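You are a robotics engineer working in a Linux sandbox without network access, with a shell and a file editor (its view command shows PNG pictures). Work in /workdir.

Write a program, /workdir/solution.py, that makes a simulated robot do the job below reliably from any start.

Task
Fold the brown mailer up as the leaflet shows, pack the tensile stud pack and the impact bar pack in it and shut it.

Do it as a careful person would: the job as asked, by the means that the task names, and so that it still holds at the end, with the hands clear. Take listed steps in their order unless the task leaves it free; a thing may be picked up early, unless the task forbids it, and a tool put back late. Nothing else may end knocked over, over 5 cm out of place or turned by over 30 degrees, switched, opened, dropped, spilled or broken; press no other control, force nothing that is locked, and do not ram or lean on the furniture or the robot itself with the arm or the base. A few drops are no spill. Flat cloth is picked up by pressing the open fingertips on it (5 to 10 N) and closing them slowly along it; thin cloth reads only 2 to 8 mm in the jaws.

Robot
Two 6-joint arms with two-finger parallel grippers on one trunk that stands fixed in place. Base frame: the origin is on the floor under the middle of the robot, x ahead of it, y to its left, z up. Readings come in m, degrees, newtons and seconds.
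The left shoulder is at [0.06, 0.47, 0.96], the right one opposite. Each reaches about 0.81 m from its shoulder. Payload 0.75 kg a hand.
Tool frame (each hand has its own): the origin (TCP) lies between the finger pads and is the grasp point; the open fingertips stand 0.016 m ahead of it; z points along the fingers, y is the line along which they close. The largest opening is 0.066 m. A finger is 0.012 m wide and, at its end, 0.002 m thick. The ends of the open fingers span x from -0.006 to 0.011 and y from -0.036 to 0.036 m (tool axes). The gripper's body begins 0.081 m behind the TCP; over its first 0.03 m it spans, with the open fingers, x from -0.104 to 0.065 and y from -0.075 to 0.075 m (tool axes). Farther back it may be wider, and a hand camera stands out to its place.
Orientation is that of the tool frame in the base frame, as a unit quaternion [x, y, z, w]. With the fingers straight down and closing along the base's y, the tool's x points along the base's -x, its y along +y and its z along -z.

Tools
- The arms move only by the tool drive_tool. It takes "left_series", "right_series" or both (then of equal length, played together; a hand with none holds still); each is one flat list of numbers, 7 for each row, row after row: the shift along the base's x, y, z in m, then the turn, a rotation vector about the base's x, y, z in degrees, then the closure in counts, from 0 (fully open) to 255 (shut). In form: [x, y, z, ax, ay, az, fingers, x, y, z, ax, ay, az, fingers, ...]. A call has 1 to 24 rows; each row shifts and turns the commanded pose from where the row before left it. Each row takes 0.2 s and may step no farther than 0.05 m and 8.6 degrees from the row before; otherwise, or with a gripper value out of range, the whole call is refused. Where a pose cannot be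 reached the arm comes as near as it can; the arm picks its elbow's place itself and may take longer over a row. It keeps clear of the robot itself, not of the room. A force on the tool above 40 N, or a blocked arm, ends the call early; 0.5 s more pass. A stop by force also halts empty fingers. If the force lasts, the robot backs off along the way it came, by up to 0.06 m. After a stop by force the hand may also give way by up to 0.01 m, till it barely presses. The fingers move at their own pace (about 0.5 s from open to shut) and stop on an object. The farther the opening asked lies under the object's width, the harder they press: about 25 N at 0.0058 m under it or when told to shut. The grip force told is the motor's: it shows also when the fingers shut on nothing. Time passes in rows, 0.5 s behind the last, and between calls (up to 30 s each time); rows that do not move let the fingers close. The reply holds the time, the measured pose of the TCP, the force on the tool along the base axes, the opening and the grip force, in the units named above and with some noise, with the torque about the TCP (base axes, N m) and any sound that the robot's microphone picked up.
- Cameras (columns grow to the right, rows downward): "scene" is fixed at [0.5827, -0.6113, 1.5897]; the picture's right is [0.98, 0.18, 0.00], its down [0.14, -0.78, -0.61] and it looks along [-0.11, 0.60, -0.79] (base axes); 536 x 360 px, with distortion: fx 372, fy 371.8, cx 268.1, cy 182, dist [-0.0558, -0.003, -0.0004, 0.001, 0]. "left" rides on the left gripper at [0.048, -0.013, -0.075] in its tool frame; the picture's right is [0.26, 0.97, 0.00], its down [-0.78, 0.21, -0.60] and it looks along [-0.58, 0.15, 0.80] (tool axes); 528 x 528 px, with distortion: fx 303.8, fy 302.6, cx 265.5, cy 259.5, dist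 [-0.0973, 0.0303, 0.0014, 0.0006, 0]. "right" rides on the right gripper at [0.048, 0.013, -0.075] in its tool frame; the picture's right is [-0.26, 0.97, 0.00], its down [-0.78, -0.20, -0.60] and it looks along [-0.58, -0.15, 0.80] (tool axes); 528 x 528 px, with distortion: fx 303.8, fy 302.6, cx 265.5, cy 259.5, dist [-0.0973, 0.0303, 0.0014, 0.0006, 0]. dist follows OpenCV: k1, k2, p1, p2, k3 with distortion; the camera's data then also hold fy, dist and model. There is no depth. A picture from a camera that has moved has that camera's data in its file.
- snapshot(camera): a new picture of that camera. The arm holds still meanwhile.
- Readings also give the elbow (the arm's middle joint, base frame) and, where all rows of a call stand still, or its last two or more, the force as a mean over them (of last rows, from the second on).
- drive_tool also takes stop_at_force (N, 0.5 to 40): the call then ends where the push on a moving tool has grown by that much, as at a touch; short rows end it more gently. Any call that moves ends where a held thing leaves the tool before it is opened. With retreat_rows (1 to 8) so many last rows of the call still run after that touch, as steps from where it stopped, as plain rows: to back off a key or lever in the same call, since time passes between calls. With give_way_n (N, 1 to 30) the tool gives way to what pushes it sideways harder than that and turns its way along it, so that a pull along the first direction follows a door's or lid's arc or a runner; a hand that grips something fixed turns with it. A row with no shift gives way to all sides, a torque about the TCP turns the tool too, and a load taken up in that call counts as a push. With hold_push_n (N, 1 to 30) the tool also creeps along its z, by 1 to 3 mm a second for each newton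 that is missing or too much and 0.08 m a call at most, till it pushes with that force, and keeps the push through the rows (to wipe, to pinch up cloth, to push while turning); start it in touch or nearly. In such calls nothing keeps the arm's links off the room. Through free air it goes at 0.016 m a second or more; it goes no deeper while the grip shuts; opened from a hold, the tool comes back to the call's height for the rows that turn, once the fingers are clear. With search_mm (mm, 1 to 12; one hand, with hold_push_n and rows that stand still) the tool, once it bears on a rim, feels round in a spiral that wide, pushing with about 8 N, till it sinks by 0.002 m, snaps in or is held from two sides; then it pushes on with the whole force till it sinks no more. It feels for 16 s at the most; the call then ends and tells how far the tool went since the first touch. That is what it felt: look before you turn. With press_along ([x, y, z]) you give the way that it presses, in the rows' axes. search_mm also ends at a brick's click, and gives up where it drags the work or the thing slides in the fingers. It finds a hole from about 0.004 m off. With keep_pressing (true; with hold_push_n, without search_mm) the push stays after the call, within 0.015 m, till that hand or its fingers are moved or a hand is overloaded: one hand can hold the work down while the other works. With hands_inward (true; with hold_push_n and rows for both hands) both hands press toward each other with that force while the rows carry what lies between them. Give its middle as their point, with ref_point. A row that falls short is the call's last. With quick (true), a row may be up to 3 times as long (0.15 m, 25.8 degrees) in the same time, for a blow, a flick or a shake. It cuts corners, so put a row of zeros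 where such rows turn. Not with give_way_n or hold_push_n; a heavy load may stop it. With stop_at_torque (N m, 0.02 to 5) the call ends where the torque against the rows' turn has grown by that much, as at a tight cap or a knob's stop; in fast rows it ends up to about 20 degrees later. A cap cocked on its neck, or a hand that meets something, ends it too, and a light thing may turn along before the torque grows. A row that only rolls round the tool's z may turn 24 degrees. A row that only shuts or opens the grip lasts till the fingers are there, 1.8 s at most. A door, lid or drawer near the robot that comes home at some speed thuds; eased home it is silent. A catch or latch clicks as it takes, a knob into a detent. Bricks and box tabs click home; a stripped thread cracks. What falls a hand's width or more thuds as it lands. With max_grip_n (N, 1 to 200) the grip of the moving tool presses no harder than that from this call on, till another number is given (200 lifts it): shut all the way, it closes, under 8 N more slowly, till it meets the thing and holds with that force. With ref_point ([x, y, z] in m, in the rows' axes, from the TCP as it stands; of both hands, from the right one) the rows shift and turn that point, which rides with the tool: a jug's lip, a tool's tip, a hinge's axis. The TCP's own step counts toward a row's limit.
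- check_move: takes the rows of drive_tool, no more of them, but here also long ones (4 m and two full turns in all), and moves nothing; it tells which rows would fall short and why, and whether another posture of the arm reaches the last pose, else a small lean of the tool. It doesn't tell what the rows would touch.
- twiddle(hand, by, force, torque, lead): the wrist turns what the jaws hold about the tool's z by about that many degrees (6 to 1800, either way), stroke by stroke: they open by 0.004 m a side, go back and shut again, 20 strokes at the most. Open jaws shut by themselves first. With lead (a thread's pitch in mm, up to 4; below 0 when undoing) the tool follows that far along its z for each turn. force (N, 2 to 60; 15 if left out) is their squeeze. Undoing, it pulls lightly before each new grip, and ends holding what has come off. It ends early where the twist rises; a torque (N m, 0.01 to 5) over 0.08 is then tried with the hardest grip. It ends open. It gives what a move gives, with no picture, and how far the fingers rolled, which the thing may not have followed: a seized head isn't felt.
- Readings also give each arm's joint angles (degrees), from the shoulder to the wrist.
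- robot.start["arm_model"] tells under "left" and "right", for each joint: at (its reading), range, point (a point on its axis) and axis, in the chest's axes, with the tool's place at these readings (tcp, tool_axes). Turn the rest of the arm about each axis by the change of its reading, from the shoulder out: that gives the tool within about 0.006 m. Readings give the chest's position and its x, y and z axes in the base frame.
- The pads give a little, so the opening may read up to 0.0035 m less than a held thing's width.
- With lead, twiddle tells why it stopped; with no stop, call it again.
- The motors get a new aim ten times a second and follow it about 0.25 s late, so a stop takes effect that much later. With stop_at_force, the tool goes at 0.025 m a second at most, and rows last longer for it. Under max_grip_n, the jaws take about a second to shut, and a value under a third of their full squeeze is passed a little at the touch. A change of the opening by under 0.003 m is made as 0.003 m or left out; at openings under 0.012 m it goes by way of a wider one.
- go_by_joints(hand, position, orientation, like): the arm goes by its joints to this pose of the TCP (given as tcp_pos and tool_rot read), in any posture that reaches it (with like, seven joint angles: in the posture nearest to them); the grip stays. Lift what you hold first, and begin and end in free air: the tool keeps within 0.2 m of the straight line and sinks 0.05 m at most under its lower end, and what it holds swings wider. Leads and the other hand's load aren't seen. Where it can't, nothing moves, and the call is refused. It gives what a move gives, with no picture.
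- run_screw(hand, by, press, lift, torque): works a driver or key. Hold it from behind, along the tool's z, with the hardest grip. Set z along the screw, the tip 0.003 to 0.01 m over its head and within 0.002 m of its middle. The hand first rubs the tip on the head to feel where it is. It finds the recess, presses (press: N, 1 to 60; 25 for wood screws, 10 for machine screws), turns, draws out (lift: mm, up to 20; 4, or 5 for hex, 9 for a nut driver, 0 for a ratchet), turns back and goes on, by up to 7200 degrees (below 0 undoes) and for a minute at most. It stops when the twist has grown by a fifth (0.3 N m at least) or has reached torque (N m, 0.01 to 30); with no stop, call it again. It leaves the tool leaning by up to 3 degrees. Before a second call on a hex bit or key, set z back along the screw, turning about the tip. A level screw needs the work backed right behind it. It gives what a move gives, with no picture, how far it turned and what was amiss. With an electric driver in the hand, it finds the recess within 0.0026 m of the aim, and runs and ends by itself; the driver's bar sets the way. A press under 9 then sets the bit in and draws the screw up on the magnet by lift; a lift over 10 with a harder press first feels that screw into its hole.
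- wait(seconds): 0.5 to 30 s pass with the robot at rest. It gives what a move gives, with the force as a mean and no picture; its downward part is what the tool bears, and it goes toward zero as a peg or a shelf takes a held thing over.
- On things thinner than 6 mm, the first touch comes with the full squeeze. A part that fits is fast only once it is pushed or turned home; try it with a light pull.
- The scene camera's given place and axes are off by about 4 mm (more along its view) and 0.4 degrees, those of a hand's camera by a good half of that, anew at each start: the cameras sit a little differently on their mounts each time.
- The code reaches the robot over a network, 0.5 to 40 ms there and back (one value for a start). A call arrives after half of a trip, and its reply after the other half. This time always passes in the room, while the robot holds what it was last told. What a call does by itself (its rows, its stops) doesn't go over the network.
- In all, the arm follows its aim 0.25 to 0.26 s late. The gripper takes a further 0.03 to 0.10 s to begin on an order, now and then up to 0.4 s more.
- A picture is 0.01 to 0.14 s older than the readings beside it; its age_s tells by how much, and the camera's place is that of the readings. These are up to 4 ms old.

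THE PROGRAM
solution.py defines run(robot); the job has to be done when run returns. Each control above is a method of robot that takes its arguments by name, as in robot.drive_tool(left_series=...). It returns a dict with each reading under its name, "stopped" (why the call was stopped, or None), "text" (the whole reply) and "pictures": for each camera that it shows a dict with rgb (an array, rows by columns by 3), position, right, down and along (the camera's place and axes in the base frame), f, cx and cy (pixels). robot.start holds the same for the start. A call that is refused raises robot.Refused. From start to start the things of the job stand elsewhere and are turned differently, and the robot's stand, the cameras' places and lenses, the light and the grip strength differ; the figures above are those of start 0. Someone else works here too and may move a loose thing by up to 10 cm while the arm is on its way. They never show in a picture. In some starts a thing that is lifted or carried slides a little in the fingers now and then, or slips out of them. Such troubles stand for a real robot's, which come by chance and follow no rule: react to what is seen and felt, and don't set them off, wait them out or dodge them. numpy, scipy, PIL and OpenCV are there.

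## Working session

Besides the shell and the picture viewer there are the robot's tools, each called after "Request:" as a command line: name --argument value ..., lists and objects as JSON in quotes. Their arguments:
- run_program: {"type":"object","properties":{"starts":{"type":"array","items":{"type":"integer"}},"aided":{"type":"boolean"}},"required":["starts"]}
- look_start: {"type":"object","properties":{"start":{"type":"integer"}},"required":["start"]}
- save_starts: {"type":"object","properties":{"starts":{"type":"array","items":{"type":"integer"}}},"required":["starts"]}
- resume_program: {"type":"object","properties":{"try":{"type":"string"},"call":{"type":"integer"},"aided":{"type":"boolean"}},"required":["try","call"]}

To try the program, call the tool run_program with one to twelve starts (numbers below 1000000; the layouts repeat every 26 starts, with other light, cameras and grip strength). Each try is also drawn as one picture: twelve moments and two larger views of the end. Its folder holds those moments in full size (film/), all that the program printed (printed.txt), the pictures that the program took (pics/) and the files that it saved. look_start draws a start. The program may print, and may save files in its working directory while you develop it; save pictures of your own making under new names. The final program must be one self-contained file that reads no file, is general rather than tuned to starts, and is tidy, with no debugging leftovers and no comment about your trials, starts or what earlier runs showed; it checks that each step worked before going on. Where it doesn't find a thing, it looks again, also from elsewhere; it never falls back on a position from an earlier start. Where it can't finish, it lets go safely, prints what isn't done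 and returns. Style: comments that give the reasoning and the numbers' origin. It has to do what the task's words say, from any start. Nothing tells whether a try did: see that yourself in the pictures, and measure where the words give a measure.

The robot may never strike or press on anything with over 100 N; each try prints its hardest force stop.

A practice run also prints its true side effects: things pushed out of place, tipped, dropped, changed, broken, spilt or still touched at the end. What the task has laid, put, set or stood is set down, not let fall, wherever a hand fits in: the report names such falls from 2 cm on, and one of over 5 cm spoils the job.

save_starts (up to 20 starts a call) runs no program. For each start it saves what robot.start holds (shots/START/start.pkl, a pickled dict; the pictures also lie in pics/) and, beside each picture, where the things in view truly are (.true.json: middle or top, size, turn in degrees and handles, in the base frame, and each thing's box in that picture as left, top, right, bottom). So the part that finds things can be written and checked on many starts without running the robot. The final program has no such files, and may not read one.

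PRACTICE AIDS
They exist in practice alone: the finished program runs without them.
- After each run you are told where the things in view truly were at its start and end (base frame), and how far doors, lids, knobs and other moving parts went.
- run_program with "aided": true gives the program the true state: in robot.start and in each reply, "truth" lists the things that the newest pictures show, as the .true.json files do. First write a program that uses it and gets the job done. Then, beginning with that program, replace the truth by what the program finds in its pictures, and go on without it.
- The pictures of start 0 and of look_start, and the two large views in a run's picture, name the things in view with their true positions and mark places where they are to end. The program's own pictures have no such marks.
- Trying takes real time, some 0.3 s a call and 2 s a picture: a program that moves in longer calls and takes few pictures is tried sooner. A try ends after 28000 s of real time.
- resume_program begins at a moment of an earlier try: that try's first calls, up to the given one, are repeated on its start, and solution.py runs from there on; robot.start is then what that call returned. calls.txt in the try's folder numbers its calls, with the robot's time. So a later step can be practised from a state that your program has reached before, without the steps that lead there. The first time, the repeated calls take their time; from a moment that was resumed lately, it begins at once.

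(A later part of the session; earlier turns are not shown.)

```bash
cd /workdir && cat dev/plan2.py dev/job.py dev/stage.py dev/res.py dev/e50.py
```

```text
def spin(axis,deg):
    K=np.cross(np.eye(3),axis); t=np.radians(deg)[...,None,None]; return np.eye(3)+np.sin(t)*K+(1-np.cos(t))*(K@K)
def arc(c,r,th,out,up=EZ,off=0.):
    t=np.radians(th); e=np.cos(t)*out+np.sin(t)*up; n=np.sin(t)*out-np.cos(t)*up; return np.asarray(c,float)+r*e+off*n
def place(x,y,yaw): return pose(rot([0,0,yaw]),[x,y,741.4])
class Reach:
    def __init__(s,ch):
        T,p,a=ch.fk(np.zeros(6),True); s.ch=ch; s.S=p[1]; s.a=a; s.R0=T[:3,:3]; s.w=ap(inv(T),p[4]); s.er=np.cross(a[1],EZ)
        s.L=np.linalg.norm([p[2]-p[1],p[4]-p[2]],axis=1); s.p0=[np.arctan2(-d[2],d@s.er) for d in(p[2]-p[1],p[4]-p[2])]
        s.E=np.column_stack([a[3],a[4],np.cross(a[3],a[4])])
    def __call__(s,T):
        W=T[:,:3,:3]@s.w+T[:,:3,3]; d=W-s.S; x,y=d@s.er,d@s.a[1]; az=np.degrees(np.arctan2(y,x)); r=np.hypot(x,y); D=np.hypot(r,d[:,2]); l1,l2=s.L
        pit=np.arctan2(-d[:,2],r); p1=pit-np.arccos(np.clip((D*D+l1*l1-l2*l2)/(2*D*l1),-1,1)); p2=pit+np.arccos(np.clip((D*D+l2*l2-l1*l1)/(2*D*l2),-1,1))
        q2=np.degrees(p1-s.p0[0]); q23=np.degrees(p2-s.p0[1]); A=spin(EZ,az); M=s.E.T@np.swapaxes(A@spin(s.a[1],q23),1,2)@T[:,:3,:3]@s.R0.T@s.E
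        q=np.column_stack([az*s.a[0][2],q2,q23-q2,*np.degrees([np.arctan2(M[:,1,0],-M[:,2,0]),np.arccos(np.clip(M[:,0,0],-1,1)),np.arctan2(M[:,0,1],M[:,0,2])])])
        elbow=s.S+l1*(np.cos(p1)[:,None]*(A@s.er)-np.sin(p1)[:,None]*EZ)
        return q,W,elbow,l1+l2-D
FINGER=np.array([(4.5,1.5,12,4),(4.5,4,-2,9),(2,9,-22,15),(-12,13,-46,15),(12,13,-46,15),(0,13,-66,20)],float)
BODY=np.array([(0,y,-88,24) for y in(-56,-20,20,56)]+[(48,0,-77,22),(-45,0,-108,30),(-78,0,-108,30),(0,0,-120,34),(0,0,-160,36),(0,0,-200,36)],float)
FOREARM=np.array([.17,.34,.5,.67,.84,1]); RAD=np.r_[FINGER[:,3],FINGER[:,3],BODY[:,3],[32]*6]; NF=2*len(FINGER)
BOXES=np.array([(0,0,-87.5,25,75,12.5),(45,0,-77,20,28,15),(-64.5,0,-110,39.5,28,29.5),(0,0,-165,32,36,65)],np.float32)
CORNERS=np.array([(x,y,16.) for x in(0,9.5) for y in(-2,2)])
def balls(a,T,w):
    q,W,E,slack=Reach(a.ch)(T); F=FINGER[:,:3]+[0,w/2,0]; C=np.vstack([F,F*[1,-1,1],BODY[:,:3]])
    return np.concatenate([C@np.swapaxes(T[:,:3,:3],1,2)+T[:,None,:3,3],W[:,None]+(E-W)[:,None]*FOREARM[:,None]],1),q,slack
def gap_box(P,T,half,rad=RAD):
    d=abs((P-T[:3,3])@T[:3,:3])-half; return np.linalg.norm(np.maximum(d,0),axis=-1)+np.minimum(d.max(-1),0)-rad
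def hand_gaps(T,w,P):
    """least distances of the points P from the fingers and from the gripper's body, for each pose"""
    if not len(P): return np.full((2,len(T)),99.)
    P=P[np.linalg.norm(P-T[:,:3,3].mean(0),axis=1)<290]
    if not len(P): return np.full((2,len(T)),99.)
    R=T[:,:3,:3].astype(np.float32); P=(P-T[0,:3,3]).astype(np.float32); o=np.einsum('ni,nij->jn',T[:,:3,3]-T[0,:3,3],T[:,:3,:3]).astype(np.float32)
    x,y,z=[R[:,:,k]@P.T-o[k][:,None] for k in range(3)]; y=abs(y); t=y-np.float32(w/2); a=16-z; f=np.maximum(-t,-a)
    for g in((t-2-.39*a)/1.073,(x-10-.27*a)/1.036,(-x-.5-.42*a)/1.085,np.maximum(t,abs(x))-27,a-97): np.maximum(f,g,out=f)
    body=np.min([np.maximum(np.maximum(abs(x-c[0])-c[3],y-c[4]),abs(z-c[2])-c[5]).min(1) for c in BOXES],0)
    return np.array([f.min(1),body])
def panel_points(poly,step=7.,grid=16.):
    P=[a+(b-a)*u for a,b in zip(poly,np.roll(poly,-1,0)) for u in np.arange(0,1,1/np.ceil(np.linalg.norm(b-a)/step))]; lo,hi=poly.min(0),poly.max(0)
    P+=[(x,y) for x in np.arange(lo[0]+grid/2,hi[0],grid) for y in np.arange(lo[1]+grid/2,hi[1],grid) if cv2.pointPolygonTest(poly.astype(np.float32),(x,y),True)>4]
    return np.c_[P,np.zeros(len(P))]
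CLOUD={n:panel_points(p['poly']) for n,p in PANELS.items()}
def card(B,ang,names=HINGES):
    T=panel_poses(np.eye(4),ang); P=np.vstack([np.zeros((0,3))]+[ap(T[n],CLOUD[n]) for n in names]); return ap(B,P[P[:,2]>4])
PLATE=(pose(p=[30,0,800]),np.array([150,600,30.]))
EASY=dict(mount=30,elbow=10,reach=30,limit=13,wrist=20,plate=25,table=15,things=25,hands=35,body=25,finger=9,touch=12)
def penalty(m): return sum(10*(np.maximum(1-v/EASY[k],0))**2+100*(v<-5*(k=='finger')) for k,v in m.items())
def margins(b,h,T,w,cloud,touch=(),avoid=None,keep=None,things=None,f=np.zeros(3)):
    a=b.A[h]; P,q,slack=balls(a,T,w); lim=a.ch.lim; qq=q-a.off
    m=dict(mount=(np.linalg.norm(P[:,:-3,:2]-SH[h][:2],axis=2)-RAD[:-3]).min(1)-80,elbow=160-q[:,2],reach=slack-12,limit=np.minimum(qq-lim[:,0],lim[:,1]-qq).min(1)-1,wrist=q[:,4]-10,plate=np.min([gap_box(P+u*f,*PLATE).min(1) for u in(0,1)[:1+f.any()]],0)-3-b.shy,table=(P[:,NF:,2]-RAD[NF:]).min(1)-b.B0[2,3])
    things=(standing(b)+lying(b) if b.things else ()) if things is None else things
    if things: m['things']=np.min([gap_box(P,*t).min(1) for t in things],0)
    k=np.arange(len(T))
    def prune(n):
        nonlocal k,m,P
        if keep is not None and len(k)>n: i=np.argsort(penalty(m)+keep[k])[:n]; k=k[i]; P=P[i]; m={n_:v[i] for n_,v in m.items()}
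    prune(1500)
    if avoid is None: o=b.A[OTHER[h]]; avoid=swept(o,[(o.goal,o.width)])
    if len(avoid):
        Q=P.reshape(-1,3); d=np.sqrt(np.maximum((Q*Q).sum(1)[:,None]+(avoid[:,:3]**2).sum(1)-2*Q@avoid[:,:3].T,0))-avoid[:,3]; m['hands']=(d.min(1).reshape(len(P),-1)-RAD).min(1)-b.shy/2
    prune(900); f,body=hand_gaps(T[k],w,cloud)-1.4; ft,bt=hand_gaps(T[k],w,touch)-1.4
    m.update(finger=f,body=np.minimum(body,bt)-2,touch=ft+12)
    return m,q[k],k
OTHER=dict(left='right',right='left')
def swept(a,poses):
    S=np.vstack([np.c_[balls(a,T[None],w)[0][0],RAD] for T,w in poses]); return S[np.unique(np.round(S/[14,14,14,6]),axis=0,return_index=True)[1]]
def all_orientations(top=72,step=9,roll=15):
    R=[]
    for l in range(0,top+1,step):
        n=max(1,round(360*np.sin(np.radians(l))/step))
        for az in np.arange(n)*360/n: R.append(rot(hor(az+90)*l)@spin(EZ,np.arange(0,360,roll))@DOWN)
    return np.concatenate(R)
ANY=all_orientations()
def tilted(out,lean,side,flip): return rot(np.cross(EZ,out)*lean)@rot(out*side)@frame(-EZ,out*flip)
class At:
    """one waypoint with its choice of tool orientations, in the box frame"""
    def __init__(s,p,R=ANY,w=0.,pt=TIP,n=None,cost=0.,ang={},touch=(),skip=(),back=0.,f=(0,0,0),things=None,B=None):
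        s.R=R=np.asarray(R); s.w=w; s.ang=ang; s.touch=touch; s.skip=skip; s.f=np.asarray(f,float); s.things=things; s.cost=cost+np.zeros(len(R)); s.pt=np.broadcast_to(np.asarray(pt,float),(len(R),3))
        s.p=np.asarray(p,float)-back*R[:,:,2]
        if n is not None: s.p=s.p-np.outer((np.einsum('nij,kj,i->nk',R,CORNERS-TIP,n)).max(1),n)
        s.T=np.tile(np.eye(4),(len(R),1,1)); s.T[:,:3,:3]=R; s.T[:,:3,3]=s.p-np.einsum('nij,nj->ni',R,s.pt); s.B=B
class Way:
    """the chosen pose of a waypoint"""
    @property
    def T(s): return (s.b.B0 if s.B is None else s.B)@s.local
    def __init__(s,b,at,i): s.b=b; s.B=at.B; s.local=at.T[i]; s.R=at.R[i]; s.p=at.p[i]; s.pt=at.pt[i]; s.w=at.w; s.f=at.f; s.ang=at.ang; s.i=i
def plan(b,h,S,tag='',avoid=None,extra=(),turn=30.,stiff=1.,strict=True,same=False):
    """the chain of orientations through the waypoints S that keeps best clear and turns least"""
    def scene(s):
        B=b.B0 if s.B is None else s.B; ang={**b.ang,**s.ang}; names=[n for n in HINGES if n not in s.touch and n not in s.skip]
        M=b.B0 if B is I4 else B; return B,np.vstack([card(M,ang,names),*extra]),card(M,ang,s.touch)
    push=lambda s:b.B0[:3,:3]@s.f*(np.linalg.norm(s.f)>11); C=[scene(s) for s in S]; L=[]; picks=[]
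    if same:
        bound=sum(penalty(margins(b,h,B@s.T,s.w,(),(),(),None,s.things,push(s))[0])+s.cost for s,(B,_,_) in zip(S,C)); order=np.argsort(bound); total=np.inf
        for k in np.array_split(order,len(order)//400+1):
            if bound[k[0]]>=min(total,150) and picks: break
            M=[margins(b,h,B@s.T[k],s.w,cloud,touch,avoid,None,s.things,push(s)) for s,(B,cloud,touch) in zip(S,C)]; c=sum(penalty(m)+s.cost[k] for s,(m,_,_) in zip(S,M))+sum(200*(abs(u[1]-v[1]).max(1)>60) for u,v in zip(M,M[1:])); i=c.argmin()
            if c[i]<total: total=c[i]; picks=[(k[i],q[i],{n:v[i] for n,v in m.items()}) for m,q,_ in M]
    else:
        for s,(B,cloud,touch) in zip(S,C):
            m,q,k=margins(b,h,B@s.T,s.w,cloud,touch,avoid,s.cost,s.things,push(s)); c=penalty(m)+s.cost[k]; R=s.R[k].reshape(-1,9); prev=None
            if L:
                c0,q0,R0=L[-1][:3]; d=np.degrees(np.arccos(np.clip((R@R0.T-1)/2,-1,1))); dq=np.max([abs(q[:,j,None]-q0[:,j]) for j in(3,5)],0)
                t=c0+200*(dq>60)+stiff*(d/12)**2+(dq/40)**2+200*(d>turn); prev=t.argmin(1); c=c+t.min(1)
            L.append((c,q,R,prev,k,m))
        i=L[-1][0].argmin(); total=L[-1][0][i]
        for c,q,R,prev,k,m in L[::-1]:
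            picks.insert(0,(k[i],q[i],{n:v[i] for n,v in m.items()})); i=i if prev is None else prev[i]
    out=[]; low={}
    for s,(B,_,_),(i,q,m) in zip(S,C,picks):
        out.append(Way(b,s,i)); out[-1].q=q; out[-1].low={n:round(v) for n,v in m.items() if v<EASY[n]*.6}
        for n,v in m.items(): low[n]=min(low.get(n,99),v)
    b.last=total; b.low={k:round(v) for k,v in low.items() if v<EASY[k]*.6}
    if tag: log('plan',tag,h,round(total),b.low)
    if strict and total>=100+10*len(S): raise Stop()
    return out
def travel(b,h,T,w=None,v=55.,extra=()):
    if b.A[h].lost: b.sync(h)
    a=b.A[h]; rc=Reach(a.ch); q0=a.qd+a.off; q1=a.ch.ik(T,rc(T[None])[0][0])[0]; cloud=np.vstack([card(b.B0,b.ang),*extra]); w0=a.width; w=w0 if w is None else w; best=None
    def lifted(T,z,pull):
        p=T[:3,3]; return rc(pose(T[:3,:3],p+[0,0,z]+pull*unit((SH[h]-p)*[1,1,0]))[None])[0][0]
    for cost,z,pull in((0,0,0),(1,60,0),(2,60,80),(2.5,130,40),(3,130,140),(4,200,120),(4.5,60,200),(5,260,200)):
        K=[q0,q1] if z==0 else [q0,lifted(a.goal,z,pull),lifted(T,z,pull),q1]; Q=[]
        for qa,qb in zip(K,K[1:]):
            n=int((abs(qb-qa)*[1.9,1.9,1.5,1.2,1.2,1]).max()/(v/5)*1.3)+1; Q+=list(qa+(qb-qa)*((np.arange(n)+1)/n)[:,None])
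        m,*_=margins(b,h,np.array([a.ch.fk(q) for q in Q]),max(w,w0),cloud); m['body']=np.minimum(m['body'],m.pop('finger')); c=penalty(m).max()+cost
        if not best or c<best[0]: best=(c,Q,m)
        if best[0]<=cost+.5: break
    if best[0]>8: log('travel',h,{k:round(x.min()) for k,x in best[2].items() if x.min()<EASY[k]*.6})
    a.g=cnt(w); rows=[]
    Q=[q0]+best[1]
    for q in Q[1:-1]+[Q[-2]+(Q[-1]-Q[-2])*u for u in(.55,.85,1)]:
        q=q-a.off; A,C=a.ch.fk(a.qd),a.ch.fk(q); n=int(max(np.linalg.norm((A-C)[:3,3])/40,np.linalg.norm(rv(A[:3,:3].T@C[:3,:3]))/7))+1; qa=a.qd
        rows+=[a.rowq(qa+(q-qa)*(k+1)/n) for k in range(n)]
    b.drive({h:rows}); a.learn()
def rest_height(b,p):
    """the height of the middle of a pack that lies flat at p"""
    inside=lambda T,*half:(abs(ap(inv(T),p)[:2])<half).all()
    return b.B0[2,3]+(15.1 if inside(b.board,75,100) else 9.9 if inside(b.B0,92,60) else 7.1 if inside(b.mat,200,200) else 5.1)
def pack_view(b,P,earlier):
    a=b.R; p=P.T[:3,3]; T,q,c=view_poses(b,'right',p,(200,250,300),90); D=(T@a.HE)[:,:3,3]-p; far=np.linalg.norm(D,axis=1); c=c+far/40+(np.linalg.norm(D[:,:2],axis=1)/D[:,2])**2*3+abs(q-a.qd).max(1)/50
    for cam in earlier: c=c+over(np.linalg.norm(D/far[:,None]-unit(cam.T[:3,3]-p),axis=1),.4,9)*25
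    travel(b,'right',T[c.argmin()],66); b.take(b.r.wait(seconds=.5)); return b.snap('right')
STOW=pose(DOWN,[280,-520,1020])
def whereabouts(b,P):
    """where to look for a pack that isn't where it was last seen"""
    travel(b,'right',STOW); L=P.label(); L.T[2,3]=b.B0[2,3]+12; X=grid((230,760,5),(-420,300,5),(0,180,8)); m=ap(inv(b.mat),X*[1,1,0]); search(L,b.snap('scene'),X[(m[:,0]<560)&(m[:,1]<150)],3,24); yield L.T
    for u in(0,.5,1): yield interp(b.board,b.B0,u)
def see_pack(b,P):
    cams=[]; found=False; elsewhere=whereabouts(b,P)
    for k in range(7):
        if k>1 and not found: P.T=next(elsewhere,b.board).copy(); P.seen=False; cams=[]
        P.T[2,3]=rest_height(b,P.T[:3,3]); cam=pack_view(b,P,cams); cams.append(cam); see_board(b,cam); L=P.label()
        if not P.seen or search(L,cam,near(L.T,36,3,36,4),2.5,32)<.5: search(L,cam,near(P.T,130,4,88,5),2.5,24)
        L.T[2,3]=rest_height(b,L.T[:3,3]); score=search(L,cam,near(L.T,12,1.5,6,2),2.5,32); share=refine(L,[cam],(5,5,.5,.3,.3,4),(5,3,2,2)); found=score>.3 and share>.42
        if b.truth:
            t=b.truth[P.name]; T=pose(rot(EZ*t['yaw']),np.array(t['centre'])*1000); dump((cam,P.name,T),f'pack_{b.n}.pkl'); log('  see',P.name[:3],k,'%.2f %.2f'%(score,share),T[:3,3].round(),t['yaw'],t['tilt'],'err',(L.T-T)[:3,3].round(1),round(wrap(yaw_of(L.T)-t['yaw'],180),1),'in box',ap(inv(b.B()),T[:3,3]).round(),round(wrap(t['yaw']-yaw_of(b.B()),180)))
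        else: log('  see',P.name[:3],k,'%.2f %.2f'%(score,share),L.T[:3,3].round(),round(yaw_of(L.T)))
        if found:
            moved=np.linalg.norm((L.T-P.T)[:2,3]); P.T=pose(rot(EZ*yaw_of(L.T)),L.T[:3,3]); P.seen=True
            if moved<70 and share>.7-.1*k: return
    raise Stop()
def nudge(b,W):
    R=Hand(b,'right'); R.arrive(W[:2]); R.say('above'); R.follow(W[2:4],v=20); R.say('on'); R.follow(W[4:-2],v=30); R.say('nudged'); R.follow(W[-2:],v=60)
def folding_room(board): return gap_box(laid(V((345,185,-62),(360,70,-86)),footprint(dict(back=85,front=85))),board,V(75,100,99),0).min()
def make_room(b):
    """slides the board aside, by well under the 5 cm that it may end out of place"""
    far=37-np.linalg.norm((b.board-b.board0)[:2,3]); n,half=max(((b.board[:3,k]*s,(75,100)[k]) for k in(0,1) for s in(1,-1)),key=lambda o:folding_room(pose(p=-o[0]*far)@b.board))
    X=lambda u:pose(p=-n*far*u); travel(b,'left',PARK['left'])
    nudge(b,plan(b,'right',push_way(b,b.board[:3,3]+n*half-EZ*4,n,X,5.5,0),'board',turn=15,extra=[P.cloud for P in b.packs])); surroundings(b,b.mat,X(1)@b.board)
    for P in b.packs: P.T=X(1)@P.T; see_pack(b,P)
    look(b,slack=40); log('room',round(folding_room(b.board)),(b.board-b.board0)[:2,3].round())
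def in_hand(b,P):
    """looks whether the pack is where it should be before or between the fingers, and corrects its pose"""
    cam=b.snap('right'); L=P.label(); share=refine(L,[cam],(4,4,1.5,3,3,3),(25,16,10,6,3,2)); D=L.T-P.T; log('  held %.2f'%share,L.count,round(b.R.w),D[:3,3].round(1),rv(L.T[:3,:3]@P.T[:3,:3].T).round(1),*[('true',(np.array(b.truth[P.name]['centre'])*1000-L.T[:3,3]).round(1),b.truth[P.name]['tilt'])]*bool(b.truth)); dump((cam,P.name,P.T),f'held_{b.n}.pkl')
    if share>.45: P.T=L.T
    return share>.45
def carry(b,P,W):
    R=Hand(b,'right'); R.arrive(W[:2]); T0=P.T; seen=in_hand(b,P); d=(P.T-T0)[:3,3]*[1,1,0]; P.T=pose(p=d)@T0; need(seen and np.linalg.norm(d)<10); X=pose(p=d); held=lambda:abs(R.a.w-P.size[1])<5
    if W[2].w<66: b.grip('right',cnt(W[2].w),2)
    R.go(X@W[2].T,v=80); b.settle('right'); need(np.linalg.norm((R.a.T-R.a.goal)[:3,3])<7); pinch(b,'right',10); R.say('grip'); need(held()); y=b.R.T[:3,1]*[1,1,0]; P.T=pose(p=y*(y@(b.R.T-P.T)[:3,3]))@P.T; rel=inv(b.R.T)@P.T
    def check(): P.T=b.R.T@rel; need(held()); in_hand(b,P); return inv(b.R.T)@P.T
    b.carrying=True
    try:
        R.go(X@W[3].T,v=60); rel=check(); R.go(*[w.T for w in W[4:10]],v=120); b.settle('right'); R.say('over'); rel=check(); R.go(W[10].T,v=100); R.go(W[11].T,v=20,hold=1,free=False); R.say('down')
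    except (Stop,RuntimeError):
        b.grip('right',255,2); k=3+np.argmin([np.linalg.norm((w.T-R.a.T)[:3,3]) for w in W[3:10]])
        if held(): R.go(*[w.T for w in W[k:3:-1]],X@W[3].T,X@W[2].T,v=60,free=False)
        raise
    finally: b.carrying=False; T=b.R.T@rel; P.T=pose(rot(EZ*yaw_of(T)),T[:3,3])
    release(b,'right',P.size[1]+7); R.go(W[12].T,v=40)
def push_back(b,P):
    """two fingers side by side slide the pack squarely against the back wall"""
    R=Hand(b,'right'); T=inv(b.B0)@P.T; x=np.clip(T[0,3],-25,25); a=np.radians(wrap(yaw_of(T),180)); y=T[1,3]-21/np.cos(a)-24*abs(np.tan(a))
    U=np.array([rot(EX*l)@rot(EY*t)@frame(-EZ,EX*f) for l in range(-20,31,5) for t in(-4,0,4) for f in(1,-1)])
    W=R.plan([At((x,*p),U,44,n=EY,cost=(U[:,0,2]*20)**2,things=standing(b)) for p in((y-3,90),(y-6,36),(y-6,9),(16,9),(5,40),(0,90))],'push',turn=20)
    R.arrive(W[:3]); R.follow(W[3:4],v=25,hold=1); R.say('pushed'); R.follow(W[4:],free=True); P.T=b.B0@pose(p=[x,38,10])
def in_box(b,P): p=ap(inv(b.B0),P.cloud); return (abs(p[:,:2])<(96,67)).all() and p[:,2].max()<42
def fetch(b,P,G,o):
    """packs the pack if the mailer is ready for it; before that, only brings it to where it can be taken then"""
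    R=Hand(b,'right'); travel(b,'left',PARK['left']); kind=None
    for k in range(7):
        see_pack(b,P)
        if len(b.latched)==2 and in_box(b,P):
            if P is b.packs[0] and ap(inv(b.B0),P.cloud)[:,1].min()<12.5 and P.pushes<3: P.pushes+=1; push_back(b,P); continue
            P.packed=True; return
        if not o.packed and (kind is None or kind in('nudge','drag') or Q is o): see_pack(b,o)
        kind,Q,W,T,c,low=choose_move(b,P,G,[o]); log('move',kind,Q.name,round(c),low,T[:3,3].round(),round(yaw_of(T))); need(c<200)
        if kind=='in' and len(b.latched)<2: P.handy=True; return
        if kind=='nudge': nudge(b,W); Q.T=T; continue
        carry(b,Q,W); Q.moves+=1; R.go(R.T(R.aim+EZ*70))
def wings(b):
    L,R=Hand(b,'left'),Hand(b,'right'); L.names=R.names=('wingL','wingR','lid','back','tuck')
    def let_go(s,sx): release(b,s.h); p=s.aim-s.R[:,2]*30; s.go(s.T(p),s.T(p+(sx*35,0,10)),s.T(p+(sx*45,0,70)),v=60)
    WL=L.plan(wing_way(b,'L',b.ang['lid']),'wing',avoid=(),same=True); WR=R.plan(wing_way(b,'R',-2),'wing',avoid=(),same=True)
    L.arrive(WL[:2]); glance(b,'right'); L.follow(WL[2:3],80,free=True); b.settle('left'); pinch(b,'left'); L.say('pinched'); L.follow(WL[3:6],v=40); b.ang['lid']=-2; L.say('up',True)
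    R.arrive(WR[:3]); pinch(b,'right'); R.say('pinched')
    b.go(left=[w.T for w in WL[6:16]],right=[w.T for w in WR[6:16]],v=40,w=25,free=False); b.ang.update(lid=46,wingL=90,wingR=90); L.dwell(10); let_go(L,-1); L.say('L free',True)
    W=L.plan(lid_way(b,-10,75,(47,54,61,68)),'lid'); L.arrive(W[:2]); L.follow(W[2:3],v=25,hold=2); let_go(R,1); R.say('R free',True)
    L.follow(W[3:],v=40,hold=2); L.dwell(25); L.say('held',True); b.ang['lid']=52; L.follow(W[-2:0:-1],loaded=False,v=50); L.leave(); look(b,lid=(-10,75),tuck=(-14,14),wingL=(0,96,4),wingR=(0,96,4))
def tuck(b):
    L,R=Hand(b,'left'),Hand(b,'right'); L.names=R.names=('wingL','wingR','lid','back','tuck'); ang=dict(b.ang); T=[]
    if ang['tuck']<35 or ang['lid']>=56: T=R.plan(tuck_way(b,'R'),'tuck',avoid=(),same=True); b.ang.update(T[-1].ang)
    C=R.plan(corner_way(b,1),'corner',avoid=(),same=True); b.ang=ang
    S=L.plan(backstop_way(b),'stop',avoid=volume(b,'right',T+C),same=True); L.arrive(S[:2]); glance(b,'right'); L.follow(S[2:],v=20,hold=1); L.say('stop'); b.holder=('left',0)
    if T:
        R.arrive(T[:3]); pinch(b,'right'); R.say('pinched'); R.follow(T[4:10],w=30); R.say('bent',True)
        R.dwell(10); R.follow(T[10:12]); release(b,'right'); b.ang.update(T[-1].ang); R.follow(T[13:],v=60,free=True); L.follow(S[1:2],free=True); R.look(lid=(30,70),tuck=(0,80)); L.follow(S[2:],v=20,hold=1); L.say('stop'); b.mark('creased')
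    C=R.plan(corner_way(b,1),'corner',same=True); R.arrive(C[:2]); B=b.B0; seat=L.p[1]; x=O
    for i,w in enumerate(C[2:]):
        b.B0=B; give=max(L.p[1]-seat,0); b.B0=B@pose(p=EY*give); x=R.trace([w],v=30,tag=f'corner{i} {give:.1f} ',x=x)
    R.dwell(15); R.say('dwelt',True); b.ang.update(lid=73,tuck=100); R.leave(); L.leave(); look(b,lid=(40,94),tuck=(20,116,3))
def lower_lid(b):
    L=Hand(b,'left'); L.names=('lid',); W=L.plan(lid_way(b,-10,75,np.linspace(b.ang['lid'],72,4)),'lid'); L.arrive(W[:2]); glance(b,'right'); L.follow(W[2:],v=40,hold=2); L.dwell(25); L.say('held',True)
    b.ang['lid']=50; L.follow(W[-2:0:-1],loaded=False,v=50); L.leave(); look(b,lid=(20,75),tuck=(-14,14))
def press_home(b):
    L=Hand(b,'left'); L.names=('wingL','wingR','lid','back','tuck','front')
    W=L.plan(lid_way(b,0,95,(b.ang['lid'],82,91),4),'lid'); L.arrive(W[:2]); L.follow(W[2:],v=25,hold=2)
    L.to(L.p,f=-EZ*8,hold=3); L.dwell(25); b.ang.update(lid=91,tuck=89); b.pressed=True; L.leave(); look(b,lid=(60,96,1))
STAGES=['loosen','back','front','sides','close']
def rehearse(b,stage,X):
    """the planners' worst cost for a stage with the mailer at X"""
    c=copy.copy(b); c.B0=X; c.A={h:copy.copy(a) for h,a in b.A.items()}
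    for h,a in c.A.items(): a.qd=Reach(a.ch)(PARK[h][None])[0][0]-a.off
    def cost(h,S,**k): plan(c,h,S,avoid=(),strict=False,**k); return c.last
    if stage=='loosen': return front_pry(c)[0]
    if stage=='back': return max(cost('left',heave_way(6,0)),cost('left',back_way(c,dict(back=38,lid=0))))
    if stage=='front': return front_sweep(c,c.ang['front'])[0]*.8
    if stage=='sides': return max([0]+[cost('right' if n[-1]=='R' else 'left',ear_way(c,n)) for n in('bearR','fearR','bearL','fearL') if c.ang[n]<75])
    return 0
def position(b,stage):
    shunned=[]; moves=0
    while moves<5:
        W=choose_pose(b,STAGES[STAGES.index(stage):],shunned); X=W[-1] if W else b.B0
        if len(shunned)<7 and not any(np.allclose(X,T) for T,_ in shunned):
            c=rehearse(b,stage,X)
            if c>70: log('shun',stage,pose_row(X).round(),round(c)); shunned.append((X,min(c-50,200)/6)); continue
        if not W: break
        log('position',stage,[(*map(round,T[:2,3]),round(yaw_of(T))) for T in W]); (move_box if b.ang['back']>60 else shift)(b,W[0]); moves+=1
def withdraw(b):
    b.holder=None
    def free(s,way):
        s.a.qd=s.a.q.copy(); s.a.f=O; attempt(b.drive,{s.h:[s.a.send()]})
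        if s.a.pinching: release(b,s.h,min(66,s.a.w+12))
        s.leave(way)
    stuck=[Hand(b,h) for h in HANDS]
    for way in(None,None,(0,0,60)): stuck=[s for s in stuck if not attempt(free,s,way)]
    D=b.busy and b.busy[0][:5]=='outer' and Side(b.busy[0][-1])
    if D and b.ang[b.busy[0]]>80: how=dict(either=(D.rolled,D.sprung))
    else: how={n:(b.ang[n]-40,b.ang[n]+40,3) for n in b.busy}
    need(any(attempt(look,b,slack=18,**how) for _ in range(3)))
def step(b,name,stage,busy,done,op,tries=4,needed=True):
    tried=False; b.ease=1.; b.shy=0
    for k in range(tries):
        if done(): break
        tried=True; b.mark(name); log('=====',name,k)
        try: b.busy=(); stage and position(b,stage); b.busy=busy; op()
        except (Stop,RuntimeError): log('FAILED',*where()); withdraw(b)
    tried and log('DONE' if done() else 'GAVE UP',name,{k:round(v) for k,v in (b.true or b.ang).items() if k in busy or k in('front','back','lid')}); need(done() or not needed)
def job(b,last=''):
    A=lambda n:b.ang[n]; eared=lambda:max(A(e+k) for e in('fear','bear') for k in'LR')>40; T,I=b.packs
    steps=[('loosen','loosen',('front',),lambda:A('front')>7,lambda:loosen_front(b)),('back','back',('back','lid'),lambda:A('back')>70 or eared(),lambda:raise_back(b)),('front','front',('front',),lambda:A('front')>72 or eared(),lambda:raise_front(b))]
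    steps+=[('ears'+k,'sides',('fear'+k,'bear'+k),lambda k=k:min(A('fear'+k),A('bear'+k))>=75,lambda k=k:fold_ears(b,k)) for k in'RL']+[('side'+k,'sides',Side(k).names,lambda k=k:k in b.latched,lambda k=k:latch_side(b,k)) for k in'RL']
    get={T:lambda:fetch(b,T,pose(p=[0,-5,10]),I),I:lambda:fetch(b,I,pose(rot(EZ*90),[30,-19,10]),T)}
    steps=[('ready '+P.name[:3],None,(),lambda P=P:P.handy or A('back')>30,get[P],2,False) for P in sorted(b.packs,key=lambda P:np.linalg.norm(P.T[:3,3]-SH['right']))]+steps
    steps.insert(0,('room',None,(),lambda:A('back')>30 or folding_room(b.board)>0 or np.linalg.norm((b.board-b.board0)[:2,3])>22,lambda:make_room(b),2,False))
    steps+=[(P.name[:3],'close',(),lambda P=P:P.packed,get[P]) for P in b.packs]
    steps+=[('wings','close',('lid','wingL','wingR'),lambda:A('lid')>25 and min(A('wingL'),A('wingR'))>70,lambda:(look(b),wings(b))),('lid','close',('lid',),lambda:A('lid')>42,lambda:lower_lid(b),2,False),('tuck','close',('lid','tuck'),lambda:A('tuck')>80,lambda:tuck(b)),('press','close',('lid',),lambda:b.pressed and A('lid')+A('back')>177,lambda:press_home(b))]
    for s in steps:
        step(b,*s)
        if s[0]==last: break
    b.mark('end')
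def begin(robot):
    b=Bot(robot); survey(b); b.packs=[Pack(n,b.board.copy()) for n in KINDS]
    for P in b.packs: see_pack(b,P)
    b.board0=b.board; look(b); return b
def over(v,lo,hi): return np.maximum(np.maximum(lo-v,v-hi),0)
STAGE=dict(via=lambda x,y,a:(over(x,260,395)/10)**2+(over(y,10,200)/10)**2,
    loosen=lambda x,y,a:0*x,
    back=lambda x,y,a:(over(x,240,385)/10)**2+(over(y,10,235)/10)**2+(over(a,-66,-8)/3)**2,
    front=lambda x,y,a:(over(x,335,390)/8)**2+(over(y,10,210)/12)**2+(over(a,-66,-46)/3)**2+(over(x+y+3*a,0,344)/15)**2,
    sides=lambda x,y,a:(over(x,345,385)/10)**2+(over(y,25,120)/10)**2+(over(a,-94,-85)/2)**2,
    close=lambda x,y,a:(over(x,365,385)/12)**2+(over(y,35,62)/10)**2+(over(a,-88,-80)/3)**2)
def pose_row(T): return V(*T[:2,3],yaw_of(T))[None]
def footprint(ang):
    T=panel_poses(I4,ang); P=np.vstack([ap(T[n],panel_points(PANELS[n]['poly'],18.,999.)) for n in NAMES]); return P[P[:,2]<25]*[1,1,0]
def laid(X,P):
    c,s=np.cos(np.radians(X[:,2:])),np.sin(np.radians(X[:,2:])); return np.stack([X[:,:1]+c*P[:,0]-s*P[:,1],X[:,1:2]+s*P[:,0]+c*P[:,1],0*c*P[:,0]+750],-1)
def board_gap(b,X,P): Q=laid(X,P); return np.min([gap_box(Q,T,h+EZ*20,0).min(1) for T,h in lying(b)],0)
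def plate_gap(X,wall):
    P=np.vstack([card(I4,{wall:t},[wall[0]+'earL']) for t in range(30,150,6)]); P=P[P[:,2]>27]; return laid(X,P[cv2.convexHull(P[:,:2].astype(np.float32),returnPoints=False)[:,0]])[...,0].min(1)-180
def pose_cost(b,X,stage):
    """how badly the mailer lies at X (rows of x, y, yaw) for a stage"""
    on_mat=lambda *P:ap(inv(b.mat),laid(X,V(*P)))[...,:2]; c=STAGE[stage](*X.T)
    c=c+(over(on_mat((98,-61),(-98,-61))[...,1].min(1),-265,999)/15)**2+(over(on_mat((60,0),(-60,0))[...,1].min(1),-215,999)/10)**2+(over(abs(on_mat((0,0))[:,0]).max(1),0,160)/25)**2
    rim=lambda *P:(abs(abs(on_mat(*P)).max(2)-193)<11).sum(1)*1.5
    if stage=='loosen':
        P=[(x,-120) for x in(75,40,-40,-75)]; Q=laid(X,V(*P)); c=(np.minimum((over(on_mat(*P)[...,1],-999,-221)/3)**2,7)+(over(Q[...,0]-.3*np.maximum(Q[...,1],0),205,999)/5)**2).min(1)+np.minimum(pose_cost(b,X,'back'),8)
    elif stage=='back': c=c+(over(on_mat((-112,225))[:,0,1],-999,118)/5)**2+(over(plate_gap(X,'back'),-8,999)/10)**2+(over(np.linalg.norm(laid(X,V((-112,225)))[:,0,:2]-SH['left'][:2],axis=1),240,999)/10)**2
    else: c=c+(over(on_mat((-137,140),(137,140))[...,1].max(1),-999,215 if stage=='front' else 170)/10)**2
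    if stage=='front': c=c+(over(plate_gap(X,'front'),8,999)/2)**2+(over(board_gap(b,X,V((80,-135))),25,999)/8)**2
    if stage=='sides': c=c+rim((222,0),(-222,0))+(over(board_gap(b,X,V((235,0))),30,999)/10)**2
    return c
LOW,STEP,SIZE=V(235,5,-98),V(10,10,4),(18,24,23)
def choose_pose(b,stages,shunned):
    """where the mailer should lie for the first of these stages (and the later ones, if that costs little), and the way there"""
    X0=V(*b.B0[:2,3],yaw_of(b.B0)); P=footprint(b.ang); X=LOW+STEP*np.indices(SIZE).reshape(3,-1).T; gap0=board_gap(b,X0[None],P)[0]
    gap=np.concatenate([board_gap(b,x,P) for x in np.array_split(X,20)]); least=min(gap0-1.5,10)
    far=lambda A,B:np.linalg.norm((A-B)*[1,1,2.5],axis=-1); cost=lambda X:pose_cost(b,X,stages[0])+sum(np.minimum(pose_cost(b,X,s),3)*.6 for s in stages[1:])+sum(c*np.exp(-(far(X,pose_row(T))/30)**2) for T,c in shunned)
    c=cost(X)+(over(gap,20,999)/8)**2+100*(gap<5)+2+far(X,X0)/150; stay=cost(X0[None])[0]+(over(gap0,12,999)/8)**2*(b.ang['back']>60)
    def clear(A,B):
        Q=A+(B-A)*np.linspace(.1,1,10)[:,None,None]; return ndimage.map_coordinates(gap.reshape(SIZE),np.moveaxis((Q-LOW)/STEP,-1,0),order=1,mode='nearest').min(0)>=least
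    M=X[clear(X0,X)&(pose_cost(b,X,'via')<2)]
    for i in np.argsort(c)[:300]:
        if c[i]>=stay: break
        if clear(X0,X[i][None])[0]: return [place(*X[i])]
        via=M[clear(M,X[i])]
        if len(via): return [place(*via[(far(via,X0)+far(via,X[i])).argmin()]),place(*X[i])]
    return []
def resume(robot):
    import glob,os
    t=robot.start['time']; p=np.array(robot.start['left_tcp_pos'])*1000; found=[]
    for f in glob.glob('/workdir/runs/*/log.txt'):
        for m in re.finditer(r'MARK .* call (\d+) t (\d+)',open(f).read()):
            s=f'{os.path.dirname(f)}/state_{m[1]}.pkl'
            if abs(int(m[2])-t)<3 and os.path.exists(s):
                v=load(s); found.append((np.linalg.norm(v['A']['left'].Tr[:3,3]-p)+np.linalg.norm(v['A']['right'].Tr[:3,3]-np.array(robot.start['right_tcp_pos'])*1000),s))
    d,s=min(found); log('RESUME',s,round(d,2)); b=Bot.__new__(Bot); vars(b).update(load(s)); b.r=robot; b.take(robot.start,0)
    for a in b.A.values(): a.C=a.cmd
    return b
def main(robot):
    b=begin(robot); job(b)
```

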